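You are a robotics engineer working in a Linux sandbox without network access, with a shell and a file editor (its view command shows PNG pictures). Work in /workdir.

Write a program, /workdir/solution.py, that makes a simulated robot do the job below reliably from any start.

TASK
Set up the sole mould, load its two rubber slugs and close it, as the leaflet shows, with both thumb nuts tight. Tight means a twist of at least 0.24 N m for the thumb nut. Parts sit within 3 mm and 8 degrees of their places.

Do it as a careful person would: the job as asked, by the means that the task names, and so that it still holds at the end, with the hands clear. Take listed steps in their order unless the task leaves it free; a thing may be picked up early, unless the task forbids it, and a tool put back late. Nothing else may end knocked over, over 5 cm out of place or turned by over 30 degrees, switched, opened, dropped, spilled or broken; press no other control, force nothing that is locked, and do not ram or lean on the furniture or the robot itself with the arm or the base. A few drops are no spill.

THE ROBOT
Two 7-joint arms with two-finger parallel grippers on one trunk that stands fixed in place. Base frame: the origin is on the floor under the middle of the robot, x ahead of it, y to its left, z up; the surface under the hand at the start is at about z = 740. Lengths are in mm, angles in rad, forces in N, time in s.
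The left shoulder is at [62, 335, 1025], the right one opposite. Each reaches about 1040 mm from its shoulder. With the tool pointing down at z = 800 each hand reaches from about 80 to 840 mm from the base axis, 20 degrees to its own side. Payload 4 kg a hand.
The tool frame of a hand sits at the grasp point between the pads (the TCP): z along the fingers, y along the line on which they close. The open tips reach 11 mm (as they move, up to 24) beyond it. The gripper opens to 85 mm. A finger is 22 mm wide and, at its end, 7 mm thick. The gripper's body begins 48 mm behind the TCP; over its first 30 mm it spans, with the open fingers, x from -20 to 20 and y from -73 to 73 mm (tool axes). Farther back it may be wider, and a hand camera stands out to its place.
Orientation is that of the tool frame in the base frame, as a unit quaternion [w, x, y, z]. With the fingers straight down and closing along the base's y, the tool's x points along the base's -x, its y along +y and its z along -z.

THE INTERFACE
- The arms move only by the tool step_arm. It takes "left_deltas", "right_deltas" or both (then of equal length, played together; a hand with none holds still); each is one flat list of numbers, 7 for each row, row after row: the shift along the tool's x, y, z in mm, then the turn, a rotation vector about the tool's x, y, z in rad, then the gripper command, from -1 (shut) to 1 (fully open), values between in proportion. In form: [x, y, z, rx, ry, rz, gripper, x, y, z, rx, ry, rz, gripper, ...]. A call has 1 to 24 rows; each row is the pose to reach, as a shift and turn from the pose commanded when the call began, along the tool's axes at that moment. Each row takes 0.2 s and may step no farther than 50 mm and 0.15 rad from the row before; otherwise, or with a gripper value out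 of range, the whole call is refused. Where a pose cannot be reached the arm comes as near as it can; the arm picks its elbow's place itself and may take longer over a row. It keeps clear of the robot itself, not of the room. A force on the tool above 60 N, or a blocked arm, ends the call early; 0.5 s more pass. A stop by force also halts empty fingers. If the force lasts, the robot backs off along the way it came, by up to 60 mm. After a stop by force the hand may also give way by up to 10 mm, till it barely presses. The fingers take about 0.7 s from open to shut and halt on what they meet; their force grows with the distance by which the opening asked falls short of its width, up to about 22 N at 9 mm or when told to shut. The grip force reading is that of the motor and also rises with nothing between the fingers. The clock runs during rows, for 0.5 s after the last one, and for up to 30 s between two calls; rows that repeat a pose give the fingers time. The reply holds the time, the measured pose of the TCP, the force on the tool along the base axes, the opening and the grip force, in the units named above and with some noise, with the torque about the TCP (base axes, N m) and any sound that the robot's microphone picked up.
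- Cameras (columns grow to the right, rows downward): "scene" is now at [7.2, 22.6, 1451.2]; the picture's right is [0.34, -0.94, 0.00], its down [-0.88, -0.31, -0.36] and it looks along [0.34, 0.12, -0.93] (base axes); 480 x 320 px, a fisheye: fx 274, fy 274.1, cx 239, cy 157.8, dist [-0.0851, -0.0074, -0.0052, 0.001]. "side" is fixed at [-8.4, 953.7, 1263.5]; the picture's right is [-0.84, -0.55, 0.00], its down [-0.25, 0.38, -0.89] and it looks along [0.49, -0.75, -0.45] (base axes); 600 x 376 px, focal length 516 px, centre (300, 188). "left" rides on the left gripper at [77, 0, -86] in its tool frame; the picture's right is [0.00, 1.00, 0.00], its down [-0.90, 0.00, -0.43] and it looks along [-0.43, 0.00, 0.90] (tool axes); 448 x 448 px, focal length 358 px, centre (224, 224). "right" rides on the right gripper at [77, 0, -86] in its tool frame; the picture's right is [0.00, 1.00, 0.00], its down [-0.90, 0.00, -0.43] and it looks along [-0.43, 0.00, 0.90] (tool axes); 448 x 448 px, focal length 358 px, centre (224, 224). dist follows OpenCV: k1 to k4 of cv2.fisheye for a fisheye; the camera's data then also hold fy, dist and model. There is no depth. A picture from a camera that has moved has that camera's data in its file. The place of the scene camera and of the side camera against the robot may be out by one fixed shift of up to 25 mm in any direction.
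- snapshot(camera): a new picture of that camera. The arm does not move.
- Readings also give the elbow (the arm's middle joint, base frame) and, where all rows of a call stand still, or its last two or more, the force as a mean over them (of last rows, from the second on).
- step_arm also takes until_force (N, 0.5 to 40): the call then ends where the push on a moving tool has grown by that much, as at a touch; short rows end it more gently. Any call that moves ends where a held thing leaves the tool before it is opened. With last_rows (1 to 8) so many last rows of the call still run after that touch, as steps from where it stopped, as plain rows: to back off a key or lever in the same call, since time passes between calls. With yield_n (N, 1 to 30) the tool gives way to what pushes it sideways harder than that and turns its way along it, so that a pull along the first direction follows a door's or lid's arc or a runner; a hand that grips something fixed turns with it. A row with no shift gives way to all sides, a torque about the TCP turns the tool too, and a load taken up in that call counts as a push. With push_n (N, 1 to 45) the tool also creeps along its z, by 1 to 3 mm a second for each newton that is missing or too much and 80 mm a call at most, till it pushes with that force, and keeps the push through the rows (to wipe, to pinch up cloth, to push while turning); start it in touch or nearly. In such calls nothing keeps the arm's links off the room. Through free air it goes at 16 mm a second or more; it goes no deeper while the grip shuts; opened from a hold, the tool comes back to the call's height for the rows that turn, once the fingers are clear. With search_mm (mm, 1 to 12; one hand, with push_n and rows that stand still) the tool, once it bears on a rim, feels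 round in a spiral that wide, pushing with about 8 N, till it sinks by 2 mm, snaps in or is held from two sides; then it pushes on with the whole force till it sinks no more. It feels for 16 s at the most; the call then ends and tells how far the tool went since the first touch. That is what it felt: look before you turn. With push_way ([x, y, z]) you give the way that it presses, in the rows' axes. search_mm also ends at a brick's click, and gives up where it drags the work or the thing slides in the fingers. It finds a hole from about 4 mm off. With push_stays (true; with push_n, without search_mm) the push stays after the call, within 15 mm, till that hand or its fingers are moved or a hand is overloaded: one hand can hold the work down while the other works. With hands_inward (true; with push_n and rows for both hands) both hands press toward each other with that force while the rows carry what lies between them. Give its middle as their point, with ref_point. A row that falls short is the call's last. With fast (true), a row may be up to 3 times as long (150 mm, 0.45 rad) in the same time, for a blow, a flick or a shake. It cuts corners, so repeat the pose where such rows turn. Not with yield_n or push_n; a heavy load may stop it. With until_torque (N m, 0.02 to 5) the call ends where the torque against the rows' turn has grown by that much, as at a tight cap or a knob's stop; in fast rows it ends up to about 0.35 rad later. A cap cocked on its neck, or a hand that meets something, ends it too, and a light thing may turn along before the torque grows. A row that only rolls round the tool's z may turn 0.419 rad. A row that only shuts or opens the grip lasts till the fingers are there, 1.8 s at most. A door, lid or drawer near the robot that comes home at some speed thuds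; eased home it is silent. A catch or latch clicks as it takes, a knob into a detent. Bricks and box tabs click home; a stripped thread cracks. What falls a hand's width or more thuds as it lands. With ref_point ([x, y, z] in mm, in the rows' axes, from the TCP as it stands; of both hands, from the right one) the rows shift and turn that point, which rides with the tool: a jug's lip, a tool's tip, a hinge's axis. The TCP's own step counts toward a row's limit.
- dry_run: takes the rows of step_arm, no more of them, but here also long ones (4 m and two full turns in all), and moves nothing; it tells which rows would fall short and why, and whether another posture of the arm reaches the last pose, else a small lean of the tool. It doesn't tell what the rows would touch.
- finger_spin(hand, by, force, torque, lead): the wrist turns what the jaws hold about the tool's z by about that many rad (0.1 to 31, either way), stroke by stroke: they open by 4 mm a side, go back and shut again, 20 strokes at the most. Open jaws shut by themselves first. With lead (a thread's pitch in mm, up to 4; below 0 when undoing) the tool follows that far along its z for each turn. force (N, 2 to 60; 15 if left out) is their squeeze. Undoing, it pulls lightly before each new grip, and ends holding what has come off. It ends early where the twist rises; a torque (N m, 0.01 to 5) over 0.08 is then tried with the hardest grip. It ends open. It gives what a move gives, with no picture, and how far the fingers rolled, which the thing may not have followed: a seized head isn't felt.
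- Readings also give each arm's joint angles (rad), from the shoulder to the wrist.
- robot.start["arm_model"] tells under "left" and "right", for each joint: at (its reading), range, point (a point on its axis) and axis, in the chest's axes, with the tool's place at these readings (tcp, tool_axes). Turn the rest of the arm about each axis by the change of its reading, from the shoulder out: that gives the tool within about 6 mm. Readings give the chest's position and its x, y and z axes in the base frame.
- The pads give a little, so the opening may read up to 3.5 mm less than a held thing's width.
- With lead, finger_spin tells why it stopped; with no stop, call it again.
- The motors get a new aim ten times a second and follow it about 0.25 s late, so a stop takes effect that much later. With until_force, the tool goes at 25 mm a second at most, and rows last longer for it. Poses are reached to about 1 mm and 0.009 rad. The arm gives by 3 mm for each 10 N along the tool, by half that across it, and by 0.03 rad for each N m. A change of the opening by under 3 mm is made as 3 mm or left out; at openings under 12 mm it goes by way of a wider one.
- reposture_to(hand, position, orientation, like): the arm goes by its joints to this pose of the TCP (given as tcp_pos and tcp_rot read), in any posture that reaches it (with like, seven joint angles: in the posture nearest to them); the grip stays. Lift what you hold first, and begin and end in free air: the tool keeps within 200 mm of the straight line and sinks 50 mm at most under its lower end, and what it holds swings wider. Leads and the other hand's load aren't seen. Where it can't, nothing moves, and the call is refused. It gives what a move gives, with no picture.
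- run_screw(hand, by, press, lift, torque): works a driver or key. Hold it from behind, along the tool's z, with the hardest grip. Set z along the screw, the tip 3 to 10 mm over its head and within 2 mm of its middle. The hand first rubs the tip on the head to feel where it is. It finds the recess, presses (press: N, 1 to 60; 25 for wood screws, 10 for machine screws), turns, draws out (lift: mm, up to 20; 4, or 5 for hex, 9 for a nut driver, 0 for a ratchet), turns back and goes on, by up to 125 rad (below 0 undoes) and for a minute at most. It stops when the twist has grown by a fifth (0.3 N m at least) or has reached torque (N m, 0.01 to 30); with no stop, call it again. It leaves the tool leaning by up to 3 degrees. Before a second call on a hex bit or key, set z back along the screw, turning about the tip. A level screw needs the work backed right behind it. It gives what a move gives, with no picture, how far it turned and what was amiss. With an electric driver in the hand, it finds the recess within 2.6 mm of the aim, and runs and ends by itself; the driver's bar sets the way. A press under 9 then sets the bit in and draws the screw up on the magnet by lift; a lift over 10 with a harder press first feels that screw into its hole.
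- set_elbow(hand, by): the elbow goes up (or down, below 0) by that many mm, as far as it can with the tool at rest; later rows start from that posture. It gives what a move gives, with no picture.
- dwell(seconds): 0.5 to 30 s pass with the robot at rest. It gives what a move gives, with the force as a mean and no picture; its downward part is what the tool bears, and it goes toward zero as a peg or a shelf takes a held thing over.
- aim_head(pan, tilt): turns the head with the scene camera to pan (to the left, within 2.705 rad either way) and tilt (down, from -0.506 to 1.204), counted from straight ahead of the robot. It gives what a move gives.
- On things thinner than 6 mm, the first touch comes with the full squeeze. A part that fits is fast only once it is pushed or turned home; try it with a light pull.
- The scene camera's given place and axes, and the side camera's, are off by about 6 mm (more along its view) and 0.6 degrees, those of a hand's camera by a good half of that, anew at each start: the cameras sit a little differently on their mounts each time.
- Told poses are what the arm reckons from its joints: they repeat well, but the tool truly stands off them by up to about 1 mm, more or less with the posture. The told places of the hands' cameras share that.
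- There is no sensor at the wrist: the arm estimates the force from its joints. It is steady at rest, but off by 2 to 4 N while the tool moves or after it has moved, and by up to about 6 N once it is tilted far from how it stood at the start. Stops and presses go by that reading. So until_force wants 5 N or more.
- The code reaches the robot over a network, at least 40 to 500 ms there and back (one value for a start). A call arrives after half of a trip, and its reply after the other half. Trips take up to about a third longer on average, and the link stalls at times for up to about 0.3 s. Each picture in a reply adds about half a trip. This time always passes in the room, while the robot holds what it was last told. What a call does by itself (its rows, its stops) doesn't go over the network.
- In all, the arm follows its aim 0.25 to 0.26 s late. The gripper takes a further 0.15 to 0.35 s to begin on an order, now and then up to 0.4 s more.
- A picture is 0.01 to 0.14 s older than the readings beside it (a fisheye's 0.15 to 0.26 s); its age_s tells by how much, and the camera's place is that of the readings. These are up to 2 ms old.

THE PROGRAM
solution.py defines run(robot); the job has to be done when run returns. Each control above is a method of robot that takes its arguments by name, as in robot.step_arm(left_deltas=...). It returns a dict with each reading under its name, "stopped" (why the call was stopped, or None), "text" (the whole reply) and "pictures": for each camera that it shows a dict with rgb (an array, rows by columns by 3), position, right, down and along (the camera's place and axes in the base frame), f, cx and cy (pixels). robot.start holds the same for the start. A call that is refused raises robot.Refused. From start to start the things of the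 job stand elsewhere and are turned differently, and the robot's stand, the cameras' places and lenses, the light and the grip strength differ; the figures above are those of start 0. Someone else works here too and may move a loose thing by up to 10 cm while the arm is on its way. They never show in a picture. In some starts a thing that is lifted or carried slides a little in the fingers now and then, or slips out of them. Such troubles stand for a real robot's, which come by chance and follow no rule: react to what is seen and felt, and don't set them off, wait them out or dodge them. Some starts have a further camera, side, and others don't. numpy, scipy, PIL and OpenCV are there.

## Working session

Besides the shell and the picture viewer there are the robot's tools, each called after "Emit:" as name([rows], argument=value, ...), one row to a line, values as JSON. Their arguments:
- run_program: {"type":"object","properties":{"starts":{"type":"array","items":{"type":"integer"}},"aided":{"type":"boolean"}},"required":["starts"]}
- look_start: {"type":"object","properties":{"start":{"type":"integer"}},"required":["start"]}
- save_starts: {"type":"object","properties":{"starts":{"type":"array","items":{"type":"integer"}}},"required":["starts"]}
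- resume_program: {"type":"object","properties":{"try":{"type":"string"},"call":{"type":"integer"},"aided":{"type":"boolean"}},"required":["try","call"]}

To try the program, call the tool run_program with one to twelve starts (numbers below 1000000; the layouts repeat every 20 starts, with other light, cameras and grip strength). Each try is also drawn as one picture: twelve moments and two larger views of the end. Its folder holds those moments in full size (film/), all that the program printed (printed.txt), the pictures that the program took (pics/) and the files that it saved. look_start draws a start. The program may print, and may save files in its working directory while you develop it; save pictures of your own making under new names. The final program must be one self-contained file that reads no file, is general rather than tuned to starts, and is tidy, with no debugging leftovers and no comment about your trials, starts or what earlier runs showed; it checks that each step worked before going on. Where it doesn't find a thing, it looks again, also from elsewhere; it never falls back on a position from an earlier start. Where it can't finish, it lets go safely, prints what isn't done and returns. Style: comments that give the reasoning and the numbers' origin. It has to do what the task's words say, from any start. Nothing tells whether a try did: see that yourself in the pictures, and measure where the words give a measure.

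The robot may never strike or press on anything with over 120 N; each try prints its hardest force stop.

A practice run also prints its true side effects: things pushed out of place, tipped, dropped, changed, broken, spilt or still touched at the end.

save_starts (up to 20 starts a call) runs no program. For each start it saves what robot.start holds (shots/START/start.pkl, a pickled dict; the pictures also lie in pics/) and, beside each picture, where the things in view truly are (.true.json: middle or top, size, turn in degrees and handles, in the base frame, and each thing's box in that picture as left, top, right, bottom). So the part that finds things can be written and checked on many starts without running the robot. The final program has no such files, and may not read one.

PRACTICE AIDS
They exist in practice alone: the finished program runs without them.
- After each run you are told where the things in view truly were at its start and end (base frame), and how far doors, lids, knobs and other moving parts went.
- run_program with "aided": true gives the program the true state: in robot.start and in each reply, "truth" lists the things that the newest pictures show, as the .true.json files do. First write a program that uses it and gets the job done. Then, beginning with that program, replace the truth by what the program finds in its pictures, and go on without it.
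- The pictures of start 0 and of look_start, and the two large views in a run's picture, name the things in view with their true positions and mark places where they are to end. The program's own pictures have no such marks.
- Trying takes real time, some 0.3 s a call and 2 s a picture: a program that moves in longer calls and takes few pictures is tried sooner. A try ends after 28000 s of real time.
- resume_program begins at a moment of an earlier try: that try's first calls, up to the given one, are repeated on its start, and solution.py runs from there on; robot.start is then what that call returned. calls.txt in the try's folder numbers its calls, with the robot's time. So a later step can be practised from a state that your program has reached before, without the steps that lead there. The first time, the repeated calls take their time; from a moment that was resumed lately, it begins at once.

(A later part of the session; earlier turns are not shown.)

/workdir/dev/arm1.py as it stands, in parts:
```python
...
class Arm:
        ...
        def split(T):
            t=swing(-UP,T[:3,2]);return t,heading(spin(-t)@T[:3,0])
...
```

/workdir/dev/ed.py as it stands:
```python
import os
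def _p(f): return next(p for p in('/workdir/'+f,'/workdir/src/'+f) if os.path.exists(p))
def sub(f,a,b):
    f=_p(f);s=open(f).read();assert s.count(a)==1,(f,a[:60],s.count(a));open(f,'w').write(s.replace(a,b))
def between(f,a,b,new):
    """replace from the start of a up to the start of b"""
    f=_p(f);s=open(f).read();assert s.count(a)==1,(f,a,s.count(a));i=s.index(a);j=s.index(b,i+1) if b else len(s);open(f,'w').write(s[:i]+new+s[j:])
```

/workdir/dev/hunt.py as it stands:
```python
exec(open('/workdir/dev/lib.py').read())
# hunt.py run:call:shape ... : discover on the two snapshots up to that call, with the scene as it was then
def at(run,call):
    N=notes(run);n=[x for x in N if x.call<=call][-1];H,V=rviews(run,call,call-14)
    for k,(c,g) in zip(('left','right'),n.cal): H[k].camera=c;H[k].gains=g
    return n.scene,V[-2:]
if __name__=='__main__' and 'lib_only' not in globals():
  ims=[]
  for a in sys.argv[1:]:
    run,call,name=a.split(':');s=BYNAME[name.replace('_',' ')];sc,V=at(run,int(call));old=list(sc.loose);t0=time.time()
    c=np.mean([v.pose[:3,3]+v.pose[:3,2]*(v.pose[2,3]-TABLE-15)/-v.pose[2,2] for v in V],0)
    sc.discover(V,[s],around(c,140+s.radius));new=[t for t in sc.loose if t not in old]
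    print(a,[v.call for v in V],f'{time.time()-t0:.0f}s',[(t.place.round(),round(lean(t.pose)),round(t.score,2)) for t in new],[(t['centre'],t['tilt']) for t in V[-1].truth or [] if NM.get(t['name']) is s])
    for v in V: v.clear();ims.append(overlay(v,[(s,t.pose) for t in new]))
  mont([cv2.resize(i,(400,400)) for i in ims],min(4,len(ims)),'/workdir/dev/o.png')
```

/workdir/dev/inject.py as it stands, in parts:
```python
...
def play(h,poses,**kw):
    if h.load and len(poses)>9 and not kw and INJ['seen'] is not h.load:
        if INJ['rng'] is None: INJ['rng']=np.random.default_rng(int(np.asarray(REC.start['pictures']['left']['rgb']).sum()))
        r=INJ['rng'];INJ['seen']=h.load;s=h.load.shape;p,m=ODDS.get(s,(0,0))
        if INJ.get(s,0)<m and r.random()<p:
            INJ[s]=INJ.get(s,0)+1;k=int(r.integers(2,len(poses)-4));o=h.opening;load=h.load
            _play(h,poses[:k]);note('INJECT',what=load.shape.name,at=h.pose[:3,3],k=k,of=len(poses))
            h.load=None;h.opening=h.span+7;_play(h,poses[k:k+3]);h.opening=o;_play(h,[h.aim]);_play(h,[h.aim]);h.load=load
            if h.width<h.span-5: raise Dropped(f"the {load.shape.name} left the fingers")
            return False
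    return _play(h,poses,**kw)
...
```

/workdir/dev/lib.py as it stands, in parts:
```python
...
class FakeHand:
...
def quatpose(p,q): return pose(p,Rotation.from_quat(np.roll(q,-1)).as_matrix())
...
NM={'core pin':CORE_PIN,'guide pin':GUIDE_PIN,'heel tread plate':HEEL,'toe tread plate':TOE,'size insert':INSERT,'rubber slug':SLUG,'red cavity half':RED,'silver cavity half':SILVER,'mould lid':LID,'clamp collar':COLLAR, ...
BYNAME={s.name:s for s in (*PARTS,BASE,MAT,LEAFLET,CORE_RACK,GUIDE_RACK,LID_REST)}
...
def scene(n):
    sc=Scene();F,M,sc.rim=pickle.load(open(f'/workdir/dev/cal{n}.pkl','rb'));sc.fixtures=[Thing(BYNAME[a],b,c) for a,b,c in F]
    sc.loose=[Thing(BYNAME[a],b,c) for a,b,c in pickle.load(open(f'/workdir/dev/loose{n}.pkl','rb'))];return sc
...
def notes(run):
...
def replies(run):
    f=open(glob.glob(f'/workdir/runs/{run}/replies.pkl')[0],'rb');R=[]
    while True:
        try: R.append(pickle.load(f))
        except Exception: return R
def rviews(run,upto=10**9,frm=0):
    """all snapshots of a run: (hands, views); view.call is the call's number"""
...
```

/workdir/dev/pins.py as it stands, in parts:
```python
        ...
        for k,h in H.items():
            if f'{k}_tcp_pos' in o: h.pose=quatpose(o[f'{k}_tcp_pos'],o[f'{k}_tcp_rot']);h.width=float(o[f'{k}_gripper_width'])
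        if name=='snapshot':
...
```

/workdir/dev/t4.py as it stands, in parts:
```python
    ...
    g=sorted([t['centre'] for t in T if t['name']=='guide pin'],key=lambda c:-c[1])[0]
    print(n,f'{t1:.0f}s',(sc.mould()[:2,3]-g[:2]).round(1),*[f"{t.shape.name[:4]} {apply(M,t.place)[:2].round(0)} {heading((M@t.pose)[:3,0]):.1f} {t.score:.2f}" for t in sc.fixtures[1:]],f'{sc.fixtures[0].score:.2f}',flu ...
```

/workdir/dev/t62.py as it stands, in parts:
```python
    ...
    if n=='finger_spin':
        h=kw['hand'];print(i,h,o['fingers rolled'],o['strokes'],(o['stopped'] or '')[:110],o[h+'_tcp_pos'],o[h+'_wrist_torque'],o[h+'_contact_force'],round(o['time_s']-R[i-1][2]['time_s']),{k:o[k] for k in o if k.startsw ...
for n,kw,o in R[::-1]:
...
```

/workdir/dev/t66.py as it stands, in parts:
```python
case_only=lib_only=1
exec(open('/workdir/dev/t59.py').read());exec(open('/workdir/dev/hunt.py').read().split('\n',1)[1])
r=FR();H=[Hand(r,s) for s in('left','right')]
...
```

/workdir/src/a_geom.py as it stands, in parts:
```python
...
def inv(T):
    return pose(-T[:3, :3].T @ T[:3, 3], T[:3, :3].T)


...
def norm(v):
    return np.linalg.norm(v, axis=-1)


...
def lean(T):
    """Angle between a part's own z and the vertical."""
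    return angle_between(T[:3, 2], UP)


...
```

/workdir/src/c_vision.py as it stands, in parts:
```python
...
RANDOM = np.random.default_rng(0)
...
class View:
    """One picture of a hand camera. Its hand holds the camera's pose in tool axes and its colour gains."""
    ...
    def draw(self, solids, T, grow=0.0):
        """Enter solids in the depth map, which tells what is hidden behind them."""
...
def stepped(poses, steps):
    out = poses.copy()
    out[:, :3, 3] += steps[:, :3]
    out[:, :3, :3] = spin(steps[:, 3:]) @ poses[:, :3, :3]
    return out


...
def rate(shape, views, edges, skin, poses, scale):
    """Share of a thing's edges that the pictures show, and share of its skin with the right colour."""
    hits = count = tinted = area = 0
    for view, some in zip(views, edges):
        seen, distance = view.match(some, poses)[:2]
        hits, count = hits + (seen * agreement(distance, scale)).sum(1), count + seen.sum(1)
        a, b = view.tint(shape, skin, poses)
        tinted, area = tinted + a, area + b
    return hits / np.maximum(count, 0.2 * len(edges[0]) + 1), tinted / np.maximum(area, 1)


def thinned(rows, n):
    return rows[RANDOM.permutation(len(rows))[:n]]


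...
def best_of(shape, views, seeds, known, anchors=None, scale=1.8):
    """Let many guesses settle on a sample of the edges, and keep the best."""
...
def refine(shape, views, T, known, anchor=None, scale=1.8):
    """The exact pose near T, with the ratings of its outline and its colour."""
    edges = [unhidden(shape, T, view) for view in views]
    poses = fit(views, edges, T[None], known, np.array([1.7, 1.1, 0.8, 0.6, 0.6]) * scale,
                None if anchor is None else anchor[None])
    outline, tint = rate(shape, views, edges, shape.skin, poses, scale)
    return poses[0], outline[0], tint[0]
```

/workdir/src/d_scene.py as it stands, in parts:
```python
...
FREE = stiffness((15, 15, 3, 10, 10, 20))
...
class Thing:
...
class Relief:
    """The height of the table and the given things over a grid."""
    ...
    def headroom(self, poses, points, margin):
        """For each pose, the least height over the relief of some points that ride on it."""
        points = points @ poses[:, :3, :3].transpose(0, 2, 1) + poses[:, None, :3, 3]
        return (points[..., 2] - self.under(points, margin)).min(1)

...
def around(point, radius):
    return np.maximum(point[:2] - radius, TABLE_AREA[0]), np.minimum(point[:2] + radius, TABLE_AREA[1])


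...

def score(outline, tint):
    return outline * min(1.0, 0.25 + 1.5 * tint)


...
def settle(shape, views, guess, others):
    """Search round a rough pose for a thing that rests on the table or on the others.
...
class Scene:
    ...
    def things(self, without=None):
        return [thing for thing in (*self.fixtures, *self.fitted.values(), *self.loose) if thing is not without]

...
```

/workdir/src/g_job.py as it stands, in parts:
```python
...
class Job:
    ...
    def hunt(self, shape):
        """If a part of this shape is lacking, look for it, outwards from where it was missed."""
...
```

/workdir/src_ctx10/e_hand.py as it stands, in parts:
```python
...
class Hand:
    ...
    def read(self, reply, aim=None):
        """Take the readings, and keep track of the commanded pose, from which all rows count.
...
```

View /workdir/dev/o.png

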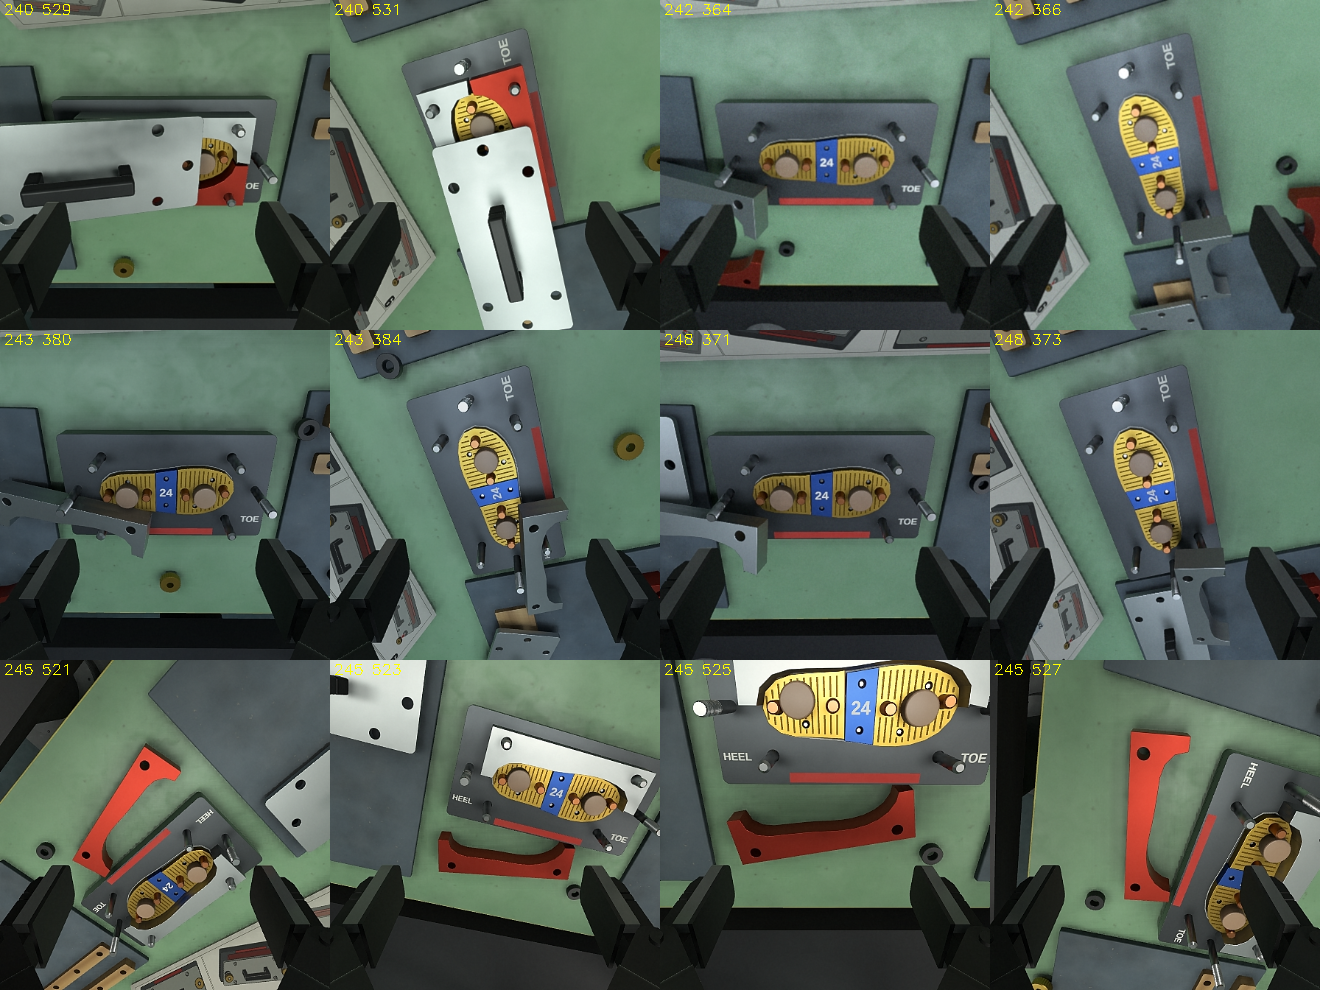

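```bash
cd /workdir; python3 - <<'E'
exec(open('/workdir/dev/ed.py').read())
sub('c_vision.py','''    return hits / np.maximum(count, 0.2 * len(edges[0]) + 1), tinted / np.maximum(area, 1)
''','''    # Leaning, a bright part mirrors the room; it is large enough to be known by its outline.
    mirrors = (shape.colour == "silver") * (abs(poses[:, 2, :3]).max(1) < 0.99)
    return hits / np.maximum(count, 0.2 * len(edges[0]) + 1), np.maximum(tinted / np.maximum(area, 1), 0.4 * mirrors)
''')
sub('d_scene.py','''def score(outline, tint):''','''def tumbled(shape, views, held, others):
    """Likely poses of a half or the lid that fell from about the pose held, and may be propped up anyhow.

    A random search, in which each pose is let down until it touches and is rated by its outline.
    """
    ground = Relief(others, around(held[:3, 3], 320), 2)
    points = thinned(shape.edges[:, :3], 150)
    poses, values = held[None], np.zeros(1)
    for spread, scale in [(1, 6)] * 30 + [(0.2, 5)] * 6 + [(0.1, 4)] * 3:
        edges = [thinned(shape.edges, 70)] * len(views)
        seeds = np.repeat(held[None], 1500, axis=0) if spread == 1 else poses[RANDOM.integers(len(poses), size=1500)]
        steps = RANDOM.standard_t(5, (1500, 6)) * (40, 40, 0, 22, 16, 14) * spread
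        seeds = stepped(seeds, steps @ np.kron(np.eye(2), held[:3, :3]).T)
        seeds[:, 2, 3] -= ground.headroom(seeds, points, 0)
        poses, values = np.r_[poses, seeds], np.r_[values, rate(shape, views, edges, shape.skin[:1], seeds, scale)[0]]
        best = np.argsort(-values)[:200]
        poses, values = poses[best], values[best]
    return [best_of(shape, views, poses[i::3], FREE) for i in range(3)]


def score(outline, tint):''')
E
cat > dev/t67.py <<'E'
lib_only=1
exec(open('/workdir/dev/hunt.py').read())
import os
CASES=[]
if not os.path.exists('/workdir/dev/big.pkl'):
  for d in sorted(glob.glob('/workdir/runs/02[34]*/log.txt')):
    run=d.split('/')[-2];L=[l for l in open(d) if 'TROUBLE' in l and 'left the fingers' in l and any(k in l for k in('half','lid'))]
    if not L: continue
    N=notes(run);R=replies(run)
    for l in L:
        c=int(l.split()[0]);name=l.split('text=the ')[1].split(' left')[0];n=[x for x in N if x.call==c and x.tag=='TROUBLE'][0]
        g=[x for x in N if x.call<=c and x.tag=='grasp'][-1];side=[x for x in N if x.call<=c and x.tag=='plan'][-1].text.split()[3]
        P=lambda i:quatpose(R[i][2][side+'_tcp_pos'],R[i][2][side+'_tcp_rot']);held=P(c)@inv(P(g.call))@g.thing.pose
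        audit=any(x.tag=='base' and c<x.call<c+9 for x in N);H,V=rviews(run,c+30,c);V=V[2:4] if audit else V[:2]
        if audit:  # skip second looks of the audit
            k=[x.call for x in N if x.tag=='cand' and x.call>c]
        for k,(cm,ga) in zip(('left','right'),n.cal): H[k].camera=cm;H[k].gains=ga
        tr=[(t['centre'],t['tilt']) for v in V for t in v.truth or [] if NM.get(t['name']) is BYNAME[name]]
        if len(V)<2 or not tr: continue
        CASES.append((run,c,name,held,[(t.shape.name,t.pose) for t in n.scene.things()],n.scene.rim,[(v.picture,v.hand.side,v.tool,v.width,v.hand.camera,v.hand.gains) for v in V],tr[0]))
  pickle.dump(CASES,open('/workdir/dev/big.pkl','wb'))
CASES=pickle.load(open('/workdir/dev/big.pkl','rb'))
def load(case):
    run,c,name,held,T,rim,VV,tr=case;V=[]
    for p,side,tool,w,cm,ga in VV: h=FakeHand(side);h.pose=tool;h.width=w;h.camera=cm;h.gains=ga;V.append(View(p,h))
    sc=Scene();sc.rim=rim;T=[Thing(BYNAME[a],b) for a,b in T];sc.fixtures=T[:7];sc.loose=T[7:];return sc,V,BYNAME[name],held,tr
if __name__=='__main__' and 'no_main' not in globals():
  for case in CASES:
    sc,V,s,held,tr=load(case)
    if len(sys.argv)>1 and case[0][-3:] not in sys.argv[1:] or len(sys.argv)==1 and tr[1]<5 and tr[0][2]<790: continue
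    sc.draw(V,sc.things());t0=time.time();G=tumbled(s,V,held,sc.things());t1=time.time()-t0;o=''
    for g in G:
        r=refine(s,V,g,FREE);t=settle(s,V,g,sc.things());o+=f' | {norm(g[:3,3]-tr[0]):.0f}mm {r[1]:.2f} -> {norm(t.place-tr[0]):.0f}mm t{lean(t.pose):.0f} {t.score:.2f}'
    print(case[0][-3:],case[1],s.name[:3],'d',(np.array(tr[0])-held[:3,3]).round()[:2],'t',tr[1],f'{t1:.0f}s',o,flush=True)
E
timeout 570 python3 dev/t67.py
```

```text
220 359 sil d [-18.  63.] t 12 2s  | 243mm 0.93 -> 242mm t90 0.35 | 237mm 0.90 -> 234mm t90 0.52 | 232mm 0.76 -> 229mm t91 0.55
220 394 lid d [ 9. 71.] t 7 2s  | 1mm 0.87 -> 1mm t7 0.85 | 1mm 0.87 -> 1mm t7 0.85 | 1mm 0.87 -> 1mm t7 0.85
224 447 red d [-23.  68.] t 21 2s  | 1mm 0.83 -> 1mm t21 0.83 | 1mm 0.83 -> 1mm t20 0.83 | 1mm 0.83 -> 1mm t21 0.83
225 589 lid d [110.  46.] t 14 2s  | 18mm 0.38 -> 1mm t15 0.89 | 150mm 0.40 -> 144mm t39 -0.07 | 3mm 0.89 -> 1mm t15 0.89
230 448 red d [-63.  34.] t 90 2s  | 117mm 0.33 -> 110mm t90 0.10 | 82mm 0.28 -> 79mm t0 0.16 | 20mm 0.32 -> 20mm t0 0.40
233 449 sil d [-21.  72.] t 5 2s  | 225mm 0.76 -> 225mm t36 0.41 | 258mm 0.69 -> 246mm t36 0.48 | 179mm 0.79 -> 175mm t36 -0.07
233 552 lid d [93. 35.] t 36 2s  | 90mm 0.57 -> 104mm t78 -0.02 | 95mm 0.55 -> 89mm t78 0.05 | 93mm 0.57 -> 94mm t77 -0.00
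240 413 red d [-70.  45.] t 90 2s  | 268mm 0.62 -> 268mm t42 -0.43 | 106mm 0.33 -> 97mm t0 0.18 | 263mm 0.39 -> 265mm t40 -0.72
240 449 red d [-4. 45.] t 90 2s  | 1mm 0.75 -> 1mm t91 0.75 | 1mm 0.75 -> 1mm t91 0.75 | 1mm 0.75 -> 1mm t91 0.75
240 526 lid d [ 7. 75.] t 14 2s  | 1mm 0.87 -> 1mm t14 0.87 | 1mm 0.87 -> 1mm t14 0.87 | 1mm 0.87 -> 1mm t14 0.87
242 361 sil d [-24.  58.] t 19 2s  | 0mm 0.86 -> 0mm t19 0.86 | 0mm 0.86 -> 0mm t19 0.86 | 0mm 0.86 -> 0mm t19 0.86
243 377 sil d [-37.  49.] t 11 2s  | 1mm 0.90 -> 1mm t11 0.43 | 1mm 0.90 -> 10mm t0 0.38 | 1mm 0.90 -> 1mm t11 0.42
244 390 sil d [-13.  50.] t 5 2s  | 1mm 0.90 -> 1mm t5 0.90 | 1mm 0.90 -> 1mm t5 0.90 | 1mm 0.90 -> 1mm t5 0.90
244 416 sil d [-75.  64.] t 24 2s  | 119mm 0.68 -> 118mm t39 0.29 | 84mm 0.61 -> 83mm t61 0.17 | 116mm 0.68 -> 115mm t39 0.53
244 468 red d [-123.   23.] t 180 2s  | 142mm 0.35 -> 120mm t90 0.14 | 160mm 0.36 -> 150mm t0 0.11 | 159mm 0.39 -> 129mm t0 0.12
244 493 red d [-17.  -2.] t 164 2s  | 1mm 0.72 -> 1mm t16 0.72 | 1mm 0.72 -> 1mm t16 0.72 | 1mm 0.72 -> 1mm t16 0.72
245 388 sil d [-18.  56.] t 11 2s  | 221mm 0.54 -> 232mm t0 0.07 | 1mm 0.92 -> 1mm t11 0.65 | 248mm 0.78 -> 261mm t0 0.10
247 475 lid d [68. 18.] t 7 2s  | 3mm 0.73 -> 3mm t7 0.73 | 3mm 0.73 -> 3mm t7 0.73 | 3mm 0.73 -> 3mm t7 0.73
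248 368 sil d [-22.  57.] t 16 2s  | 1mm 0.93 -> 1mm t16 0.93 | 1mm 0.93 -> 1mm t16 0.93 | 1mm 0.93 -> 1mm t16 0.93
249 450 sil d [-73.  88.] t 26 2s  | 415mm 0.48 -> 414mm t9 0.41 | 412mm 0.57 -> 413mm t15 0.17 | 412mm 0.58 -> 412mm t11 0.45
249 476 sil d [-16.  32.] t 25 2s  | 1mm 0.87 -> 1mm t23 0.87 | 1mm 0.87 -> 1mm t23 0.87 | 1mm 0.87 -> 1mm t23 0.87
249 544 red d [-33.   8.] t 23 2s  | 2mm 0.88 -> 1mm t22 0.88 | 2mm 0.88 -> 1mm t22 0.88 | 2mm 0.88 -> 1mm t22 0.88
250 411 red d [-73.  32.] t 90 2s  | 88mm 0.32 -> 67mm t0 0.16 | 81mm 0.31 -> 92mm t0 0.16 | 97mm 0.39 -> 88mm t0 0.16
251 377 sil d [-16.  46.] t 6 2s  | 1mm 0.88 -> 1mm t6 0.88 | 1mm 0.88 -> 1mm t6 0.88 | 1mm 0.88 -> 1mm t6 0.88
251 403 sil d [-20.  59.] t 6 2s  | 1mm 0.89 -> 1mm t6 0.89 | 1mm 0.89 -> 1mm t6 0.89 | 1mm 0.89 -> 1mm t6 0.89
251 447 red d [-76.  25.] t 90 2s  | 74mm 0.26 -> 83mm t8 0.22 | 105mm 0.35 -> 87mm t0 0.18 | 46mm 0.23 -> 22mm t0 0.36
251 475 red d [ -6. -49.] t 90 2s  | 0mm 0.78 -> 1mm t90 0.78 | 1mm 0.78 -> 1mm t90 0.78 | 1mm 0.78 -> 1mm t90 0.78
251 566 lid d [41. 57.] t 11 2s  | 1mm 0.88 -> 1mm t11 0.88 | 1mm 0.88 -> 1mm t11 0.88 | 1mm 0.88 -> 1mm t11 0.88
251 592 lid d [109.  61.] t 16 2s  | 1mm 0.85 -> 0mm t16 0.85 | 0mm 0.85 -> 0mm t16 0.85 | 0mm 0.85 -> 0mm t16 0.85
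```

```bash
cd /workdir; ls; wc -l src/*.py; cat dev/mk.sh
```

```text
dev
lay.py
pics
runs
shots
solution.py
src
src_ctx10
src_ctx8
src_ctx9
start0
   112 src/a_geom.py
   244 src/b_shapes.py
   312 src/c_vision.py
   504 src/d_scene.py
   260 src/e_hand.py
   264 src/f_plan.py
   510 src/g_job.py
  2206 total
cd /workdir
if [ $# -eq 0 ]; then cat src/*.py | grep -v '#DEV$' > solution.py; else cat src/*.py "$@" > solution.py; fi
python3 -c "import ast;ast.parse(open('/workdir/solution.py').read())"
```

```bash
cd /workdir; cat src/a_geom.py src/b_shapes.py
```

```text
import contextlib
import functools
import itertools
import re

import cv2
import numpy as np
from scipy.optimize import least_squares
from scipy.spatial import ConvexHull
from scipy.spatial.transform import Rotation

# ----------------------------------------------------------------------------
# Poses are 4 x 4 matrices. Lengths are in mm and angles in degrees.
# ----------------------------------------------------------------------------
UP = np.array([0.0, 0.0, 1.0])


def pose(p=(0, 0, 0), R=None):
    T = np.eye(4)
    T[:3, 3] = p
    if R is not None:
        T[:3, :3] = R
    return T


def shift(x=0.0, y=0.0, z=0.0):
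    return pose((x, y, z))


def spin(vector):
    """Rotation matrix (or matrices) of a rotation vector given in degrees."""
    return Rotation.from_rotvec(np.radians(vector)).as_matrix()


def turn(x=0.0, y=0.0, z=0.0):
    return pose(R=spin([x, y, z]))


def rotvec(R):
    return np.degrees(Rotation.from_matrix(R).as_rotvec())


def inv(T):
    return pose(-T[:3, :3].T @ T[:3, 3], T[:3, :3].T)


def apply(T, points):
    return np.asarray(points, float) @ T[:3, :3].T + T[:3, 3]


def norm(v):
    return np.linalg.norm(v, axis=-1)


def unit(v):
    return v / np.maximum(norm(v), 1e-9)[..., None]


def wrap(angle):
    return (angle + 180) % 360 - 180


def heading(v):
    return np.degrees(np.arctan2(v[1], v[0]))


def dot(a, b):
    return np.einsum("...i,...i->...", a, b)


def angle_between(a, b):
    return np.degrees(np.arctan2(norm(np.cross(a, b)), dot(a, b)))


def swing(a, b):
    """Rotation vector of the shortest turn that takes direction a to b."""
    return unit(np.cross(a, b)) * angle_between(a, b)


def lean(T):
    """Angle between a part's own z and the vertical."""
    return angle_between(T[:3, 2], UP)


def gap(A, B):
    """Distance and angle between two poses."""
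    return norm(A[:3, 3] - B[:3, 3]), norm(rotvec(A[:3, :3].T @ B[:3, :3]))


def blend(A, B, s):
    R = A[:3, :3] @ spin(rotvec(A[:3, :3].T @ B[:3, :3]) * s)
    return pose(A[:3, 3] + (B[:3, 3] - A[:3, 3]) * s, R)


def raised(T, dz):
    return shift(z=dz) @ T


# Fingers down, camera on the robot's side of the hand.
DOWN = turn(y=180)


class Trouble(Exception):
    """A step did not work out; the caller looks again and tries anew."""


class Dropped(Trouble):
    """The fingers have lost what they held."""


class Impossible(Exception):
    """More tries would not help."""


# ----------------------------------------------------------------------------
# Models of the things. One model serves three ends: its edges are matched to
# the pictures, its skin is tested for colour, and its solids tell what it
# hides from a camera and what the hand must keep clear of.
# ----------------------------------------------------------------------------
class Solid:
    """The convex hull of some corners."""

    def __init__(self, corners):
        self.corners = np.asarray(corners, float)
        self.planes = np.unique(ConvexHull(self.corners).equations.round(5), axis=0)

    def span(self, points, ways, grow=0.0):
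        """The s at which the rays points + s * ways enter and leave (enter > leave: a miss)."""
        room = grow - points @ self.planes[:, :3].T - self.planes[:, 3]
        rate = ways @ self.planes[:, :3].T + 1e-9
        s = room / rate
        return np.where(rate < 0, s, -np.inf).max(-1), np.where(rate > 0, s, np.inf).min(-1)


def at_height(outline, z):
    return np.c_[outline, np.full(len(outline), z)]


def circle(radius, x=0.0, y=0.0, n=16):
    a = np.arange(n) * 2 * np.pi / n
    return np.c_[x + radius * np.cos(a), y + radius * np.sin(a)]


def oblong(length, width, corner=0.0, x=0.0, y=0.0):
    signs = np.array([(1, 1), (-1, 1), (-1, -1), (1, -1)])
    if not corner:
        return signs * (length / 2, width / 2) + (x, y)
    arc = circle(corner, n=12)
    return np.vstack([arc[np.arange(3 * i, 3 * i + 4) % 12] + sign * (length / 2 - corner, width / 2 - corner)
                      for i, sign in enumerate(signs)]) + (x, y)


def block(xs, ys, zs):
    return Solid(list(itertools.product(xs, ys, zs)))


def dots(outline, step):
    """Points and directions along a closed outline, about step apart."""
    legs = np.roll(outline, -1, axis=0) - outline
    ends = np.cumsum(norm(legs))
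    n = int(ends[-1] / step)
    s = (np.arange(n) + 0.5) * ends[-1] / n
    leg = np.searchsorted(ends, s)
    ways = unit(legs)[leg]
    return outline[leg] + legs[leg] - ways * (ends[leg] - s)[:, None], ways


class Shape:
    """Built up of slabs and turned pieces; outlines run anticlockwise.

    A row of edges holds a point, the edge's direction, the normals of its two
    faces, and a radius if it stands for the outline of a barrel, whose place
    depends on the view. A row of skin holds a point and its normal.
    """

    def __init__(self, name, colour, step, repeats=360):
        self.name, self.colour, self.step = name, colour, step
        self.repeats = repeats  # it looks the same after this turn about z; 0 if round
        self.edges, self.skin, self.solids = np.zeros((0, 13)), np.zeros((0, 6)), []
        self.holes = []

    def add_edges(self, points, ways, one, other, radius=0.0):
        columns = np.broadcast_arrays(points, ways, one, other)
        self.edges = np.vstack([self.edges, np.column_stack([*columns, np.full(len(points), radius)])])

    def add_skin(self, points, normals):
        self.skin = np.vstack([self.skin, np.hstack(np.broadcast_arrays(points, normals))])

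    def mark(self, outline, z, face=1, step=None):
        """The rim of a hole, or a painted line, on a face that looks up (1) or down (-1)."""
        points, ways = dots(outline, step or self.step)
        self.add_edges(at_height(points, z), at_height(ways, 0), face * UP, face * UP)
        return self

    def cover(self, outline, z, face=1, holes=()):
        step = min(0.8 * self.step, np.ptp(outline, axis=0).min() / 2)
        grid = itertools.product(*[np.arange(a + step / 2, b, step) for a, b in zip(outline.min(0), outline.max(0))])
        points = [p for p in grid if cv2.pointPolygonTest(outline.astype(np.float32), p, True) > 1.2
                  and all(np.hypot(p[0] - x, p[1] - y) > d / 2 + 1.2 for x, y, d in holes)]
        self.add_skin(at_height(points, z), face * UP)
        return self

    def slab(self, outline, z0, z1, holes=(), coloured=True, cuts=()):
        """An upright prism with through holes (x, y, diameter), convex between the x of its cuts."""
        outline = np.array(outline, float)
        self.holes += [(x, y, z1) for x, y, _ in holes]
        points, ways = dots(outline, self.step)
        outward = at_height(ways[:, ::-1] * (1, -1), 0)
        for z, face in ((z0, -1), (z1, 1)):
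            self.add_edges(at_height(points, z), at_height(ways, 0), face * UP, outward)
            for x, y, d in holes:
                self.mark(circle(d / 2, x, y, 32), z, face, d / 5)
            if coloured:
                self.cover(outline, z, face, holes)
        for z in np.linspace(z0, z1, int((z1 - z0) / 7) + 2)[1:-1] if coloured else ():
            self.add_skin(at_height(points, z), outward)
        fine = np.vstack([outline, dots(outline, 1.0)[0]]) if cuts else outline
        for a, b in zip((-np.inf, *cuts), (*cuts, np.inf)):
            piece = fine[(fine[:, 0] > a - 1) & (fine[:, 0] < b + 1)].astype(np.float32)
            piece = cv2.approxPolyDP(cv2.convexHull(piece), 0.5, True)[:, 0]
            self.solids.append(Solid(np.vstack([at_height(piece, z0), at_height(piece, z1)])))
        return self

    def turned(self, profile, x=0.0, y=0.0, bore=0.0, coloured=True):
        """A round piece from its profile of (radius, z), foot first."""
        profile = np.array(profile, float)
        rays = at_height(circle(1, n=int(np.clip(2 * np.pi * profile[:, 0].max() / self.step, 8, 32))), 0)
        axis = np.array([x, y, 0.0])
        legs = unit(np.diff(profile, axis=0))
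        normals = [-UP] + [rays * dz - UP * dr for dr, dz in legs] + [UP]
        for i, (r, z) in enumerate(profile):
            self.add_edges(axis + rays * r + UP * z, np.cross(UP, rays), normals[i], normals[i + 1])
        for (r0, z0), (r1, z1) in zip(profile, profile[1:]):
            if abs(r1 - r0) < 0.1 * (z1 - z0):
                r = max(r0, r1)
                line = axis + UP * np.linspace(z0, z1, int((z1 - z0) / self.step) + 3)[1:-1, None]
                self.add_edges(line, UP, UP, -UP, r)
                self.add_edges(line, -UP, UP, -UP, r)
                for point in line[::2] if coloured else ():
                    self.add_skin(point + rays * r, rays)
        for (r, z), face in ((profile[0], -1), (profile[-1], 1)):
            holes = [(x, y, bore)] if bore else []
            if bore:
                self.mark(circle(bore / 2, x, y, 32), z, face, bore / 6)
            if coloured:
                self.cover(circle(r, x, y), z, face, holes)
        self.solids.append(Solid(np.vstack([at_height(circle(r, x, y, 12), z) for r, z in profile])))
        return self

    def centred(self):
        """Move the origin to the middle; origin keeps where that lay in the drawing."""
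        corners = np.vstack([solid.corners for solid in self.solids])
        self.origin = (corners.min(0) + corners.max(0)) / 2
        self.corners = corners - self.origin
        self.size = np.ptp(corners, axis=0)
        self.radius = norm(self.corners).max()
        self.edges[:, :3] -= self.origin
        self.skin[:, :3] -= self.origin
        self.holes = np.reshape(self.holes, (-1, 3)) - self.origin
        self.solids = [Solid(solid.corners - self.origin) for solid in self.solids]
        return self

    def depth(self, T):
        """How far below its middle the thing reaches in this pose."""
        return -(self.corners @ T[2, :3]).min()


# All sizes were measured in hand-camera pictures of the parts. They are drawn
# in the mould's axes: x towards TOE, y away from the red stripe, z up from
# the top of the base.
GUIDE_HOLES = [(-74, 40), (74, 40), (-74, -40), (74, -40)]
CORE_HOLES = [(-22, 0), (21, 0), (-66, 0), (65, 5)]
DOWELS = [(-44, -13), (-44, 13), (0, -17), (0, 17), (34, -18), (52, 16)]
STUDS = [(-106, 0), (106, 0)]
RACK_HOLES = [(x, 0) for x in (-96, -32, 32, 96)]


def bores(places, diameter):
    return [(x, y, diameter) for x, y in places]


def base_shape():
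    shape = Shape("base", "stripe", 7).slab(oblong(244, 132, 6), -24, 0, bores(GUIDE_HOLES, 10.4), False)
    stripe = oblong(121, 10, y=-60)
    shape.mark(stripe, 0).cover(stripe, 0)
    for x, y in DOWELS:
        shape.mark(circle(1.75, x, y), 7, step=1.8).solids.append(block((x - 2, x + 2), (y - 2, y + 2), (0, 7)))
    for x, y in STUDS:
        shape.turned([(4.7, 0), (4.7, 59), (4, 60)], x, y, coloured=False)
    return shape.centred()


def lid_shape():
    shape = Shape("lid", "silver", 7, 180).slab(oblong(240, 104, 6), 0, 8, bores(GUIDE_HOLES + STUDS, 11.8))
    shape.slab(oblong(92, 15.5), 32, 42.5, coloured=False)
    shape.solids += [block((x - 6, x + 6), (-8, 8), (8, 44)) for x in (-40, 40)]
    return shape.centred()


def leaflet_shape():
    """A 420 x 300 card that leans back at 60 degrees on a flat foot.

    Its printed frame runs close beside its rim, so its skin is the strip of
    table that must show just round its foot.
    """
    shape = Shape("leaflet", "table", 8)
    slope = np.array([0, 0.5, 0.866])
    face = np.cross((1, 0, 0), slope)
    shape.add_edges(np.outer(np.arange(-204, 210, 8), (1, 0, 0)) + 2 * UP, (1, 0, 0), face, face)
    for x in (-210, 210):
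        shape.add_edges(np.outer(np.arange(6, 200, 8), slope) + (x, 0, 2), slope, face, face)
    points = dots(oblong(432, 206, y=97), 8)[0]
    shape.add_skin(at_height(points[points[:, 1] < 70], 0), UP)
    shape.solids = [Solid([(x, y, z) for x in (-210, 210) for y, z in ((0, 0), (0, 2), (150, 262), (188, 0))])]
    return shape.centred()


def mat_shape():
    """Parts cover much of a mat, so its skin too is the table round it."""
    shape = Shape("mat", "table", 14, 180).slab(oblong(270, 300), 0, 9, coloured=False)
    shape.add_skin(at_height(dots(oblong(284, 314), 14)[0], 0), UP)
    return shape.centred()


BASE = base_shape()
LEAFLET = leaflet_shape()
MAT = mat_shape()
LID_REST = Shape("lid rest", "wood", 6, 180).slab(oblong(140, 50), 0, 7).centred()
CORE_RACK = Shape("core pin rack", "wood", 6, 180).slab(oblong(230, 24.3, 3), 0, 7, bores(RACK_HOLES, 10.8)).centred()
GUIDE_RACK = Shape("guide pin rack", "wood", 6, 180).slab(oblong(230, 24.3, 3), 0, 13, bores(RACK_HOLES, 11.4)).centred()

INSERT = Shape("size insert", "blue", 3).slab(
    [(11.8, 27.6), (-11.8, 24), (-11.8, -25.2), (11.8, -28.2)], 0, 10, bores(DOWELS[2:4], 6)).centred()
HEEL = Shape("heel plate", "brass", 4).slab(
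    [(-12.5, 24.3), (-53.2, 22.4), (-65.2, 19), (-74.3, 11.5), (-77.5, 0), (-74.3, -11.5), (-65.3, -19.1),
     (-53.2, -22.5), (-32, -23.5), (-12.5, -25.2)],
    0, 10, bores(DOWELS[:2], 6) + bores(CORE_HOLES[0::2], 11)).centred()
TOE = Shape("toe plate", "brass", 4).slab(
    [(12.4, 28.2), (12.4, -28.8), (19.5, -29.5), (32.2, -29.6), (44, -28), (55.9, -24.1), (65.9, -18.2),
     (73.8, -8.8), (77.8, 2.9), (75.6, 14.1), (67, 23.2), (55, 27.2), (43, 29.4), (32, 29.8), (22, 29.2)],
    0, 10, bores(DOWELS[4:], 6) + bores(CORE_HOLES[1::2], 11)).centred()
SILVER = Shape("silver half", "silver", 6).slab(
    [(92, 52), (-92, 52), (-92, 0.6), (-78.5, 0.6), (-75, 12.2), (-65.8, 20.4), (-53.4, 24.1), (-36.1, 25),
     (-16.4, 25.2), (13.6, 29.6), (32.6, 31.2), (43.6, 30.9), (55.2, 28.8), (67.8, 24.2), (76.5, 14.9),
     (78.5, 2.4), (92, 0.5)], 0, 26, bores(GUIDE_HOLES[:2], 11), cuts=(-74, -54, 0, 55, 75)).centred()
RED = Shape("red half", "red", 6).slab(
    [(-92, -52), (92, -52), (92, -0.4), (78, -0.4), (74.4, -9.1), (66, -18.9), (56.2, -24.8), (43.6, -28.8),
     (31.1, -30.4), (15, -30), (-11.9, -26.9), (-32.8, -25.9), (-54.4, -23.6), (-66, -20.1), (-75, -12.3),
     (-78.5, -0.4), (-92, -0.4)], 0, 26, bores(GUIDE_HOLES[2:], 11), cuts=(-74, -54, 0, 50, 72)).centred()
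LID = lid_shape()
HANDLE = Shape("lid handle", "black", 7, 180).slab(oblong(108, 32), 0, 44).centred()  # with some room round it
CORE_PIN = Shape("core pin", "copper", 2, 0).turned([(3.9, 0), (4.9, 1.1), (4.9, 23.6), (3.9, 24.7)]).centred()
GUIDE_PIN = Shape("guide pin", "steel", 2.5, 0).turned([(3, 0), (4.95, 2), (4.95, 56), (3, 58)]).centred()
SLUG = Shape("slug", "rubber", 3, 0).turned([(12.55, 0), (12.55, 14)]).centred()
COLLAR = Shape("collar", "black", 3, 0).turned([(11.75, 0), (11.75, 10)], bore=11.5).centred()
NUT = Shape("thumb nut", "brass", 3, 0).turned([(10, 0), (15.5, 5.3), (14.9, 16)], bore=10).centred()
```

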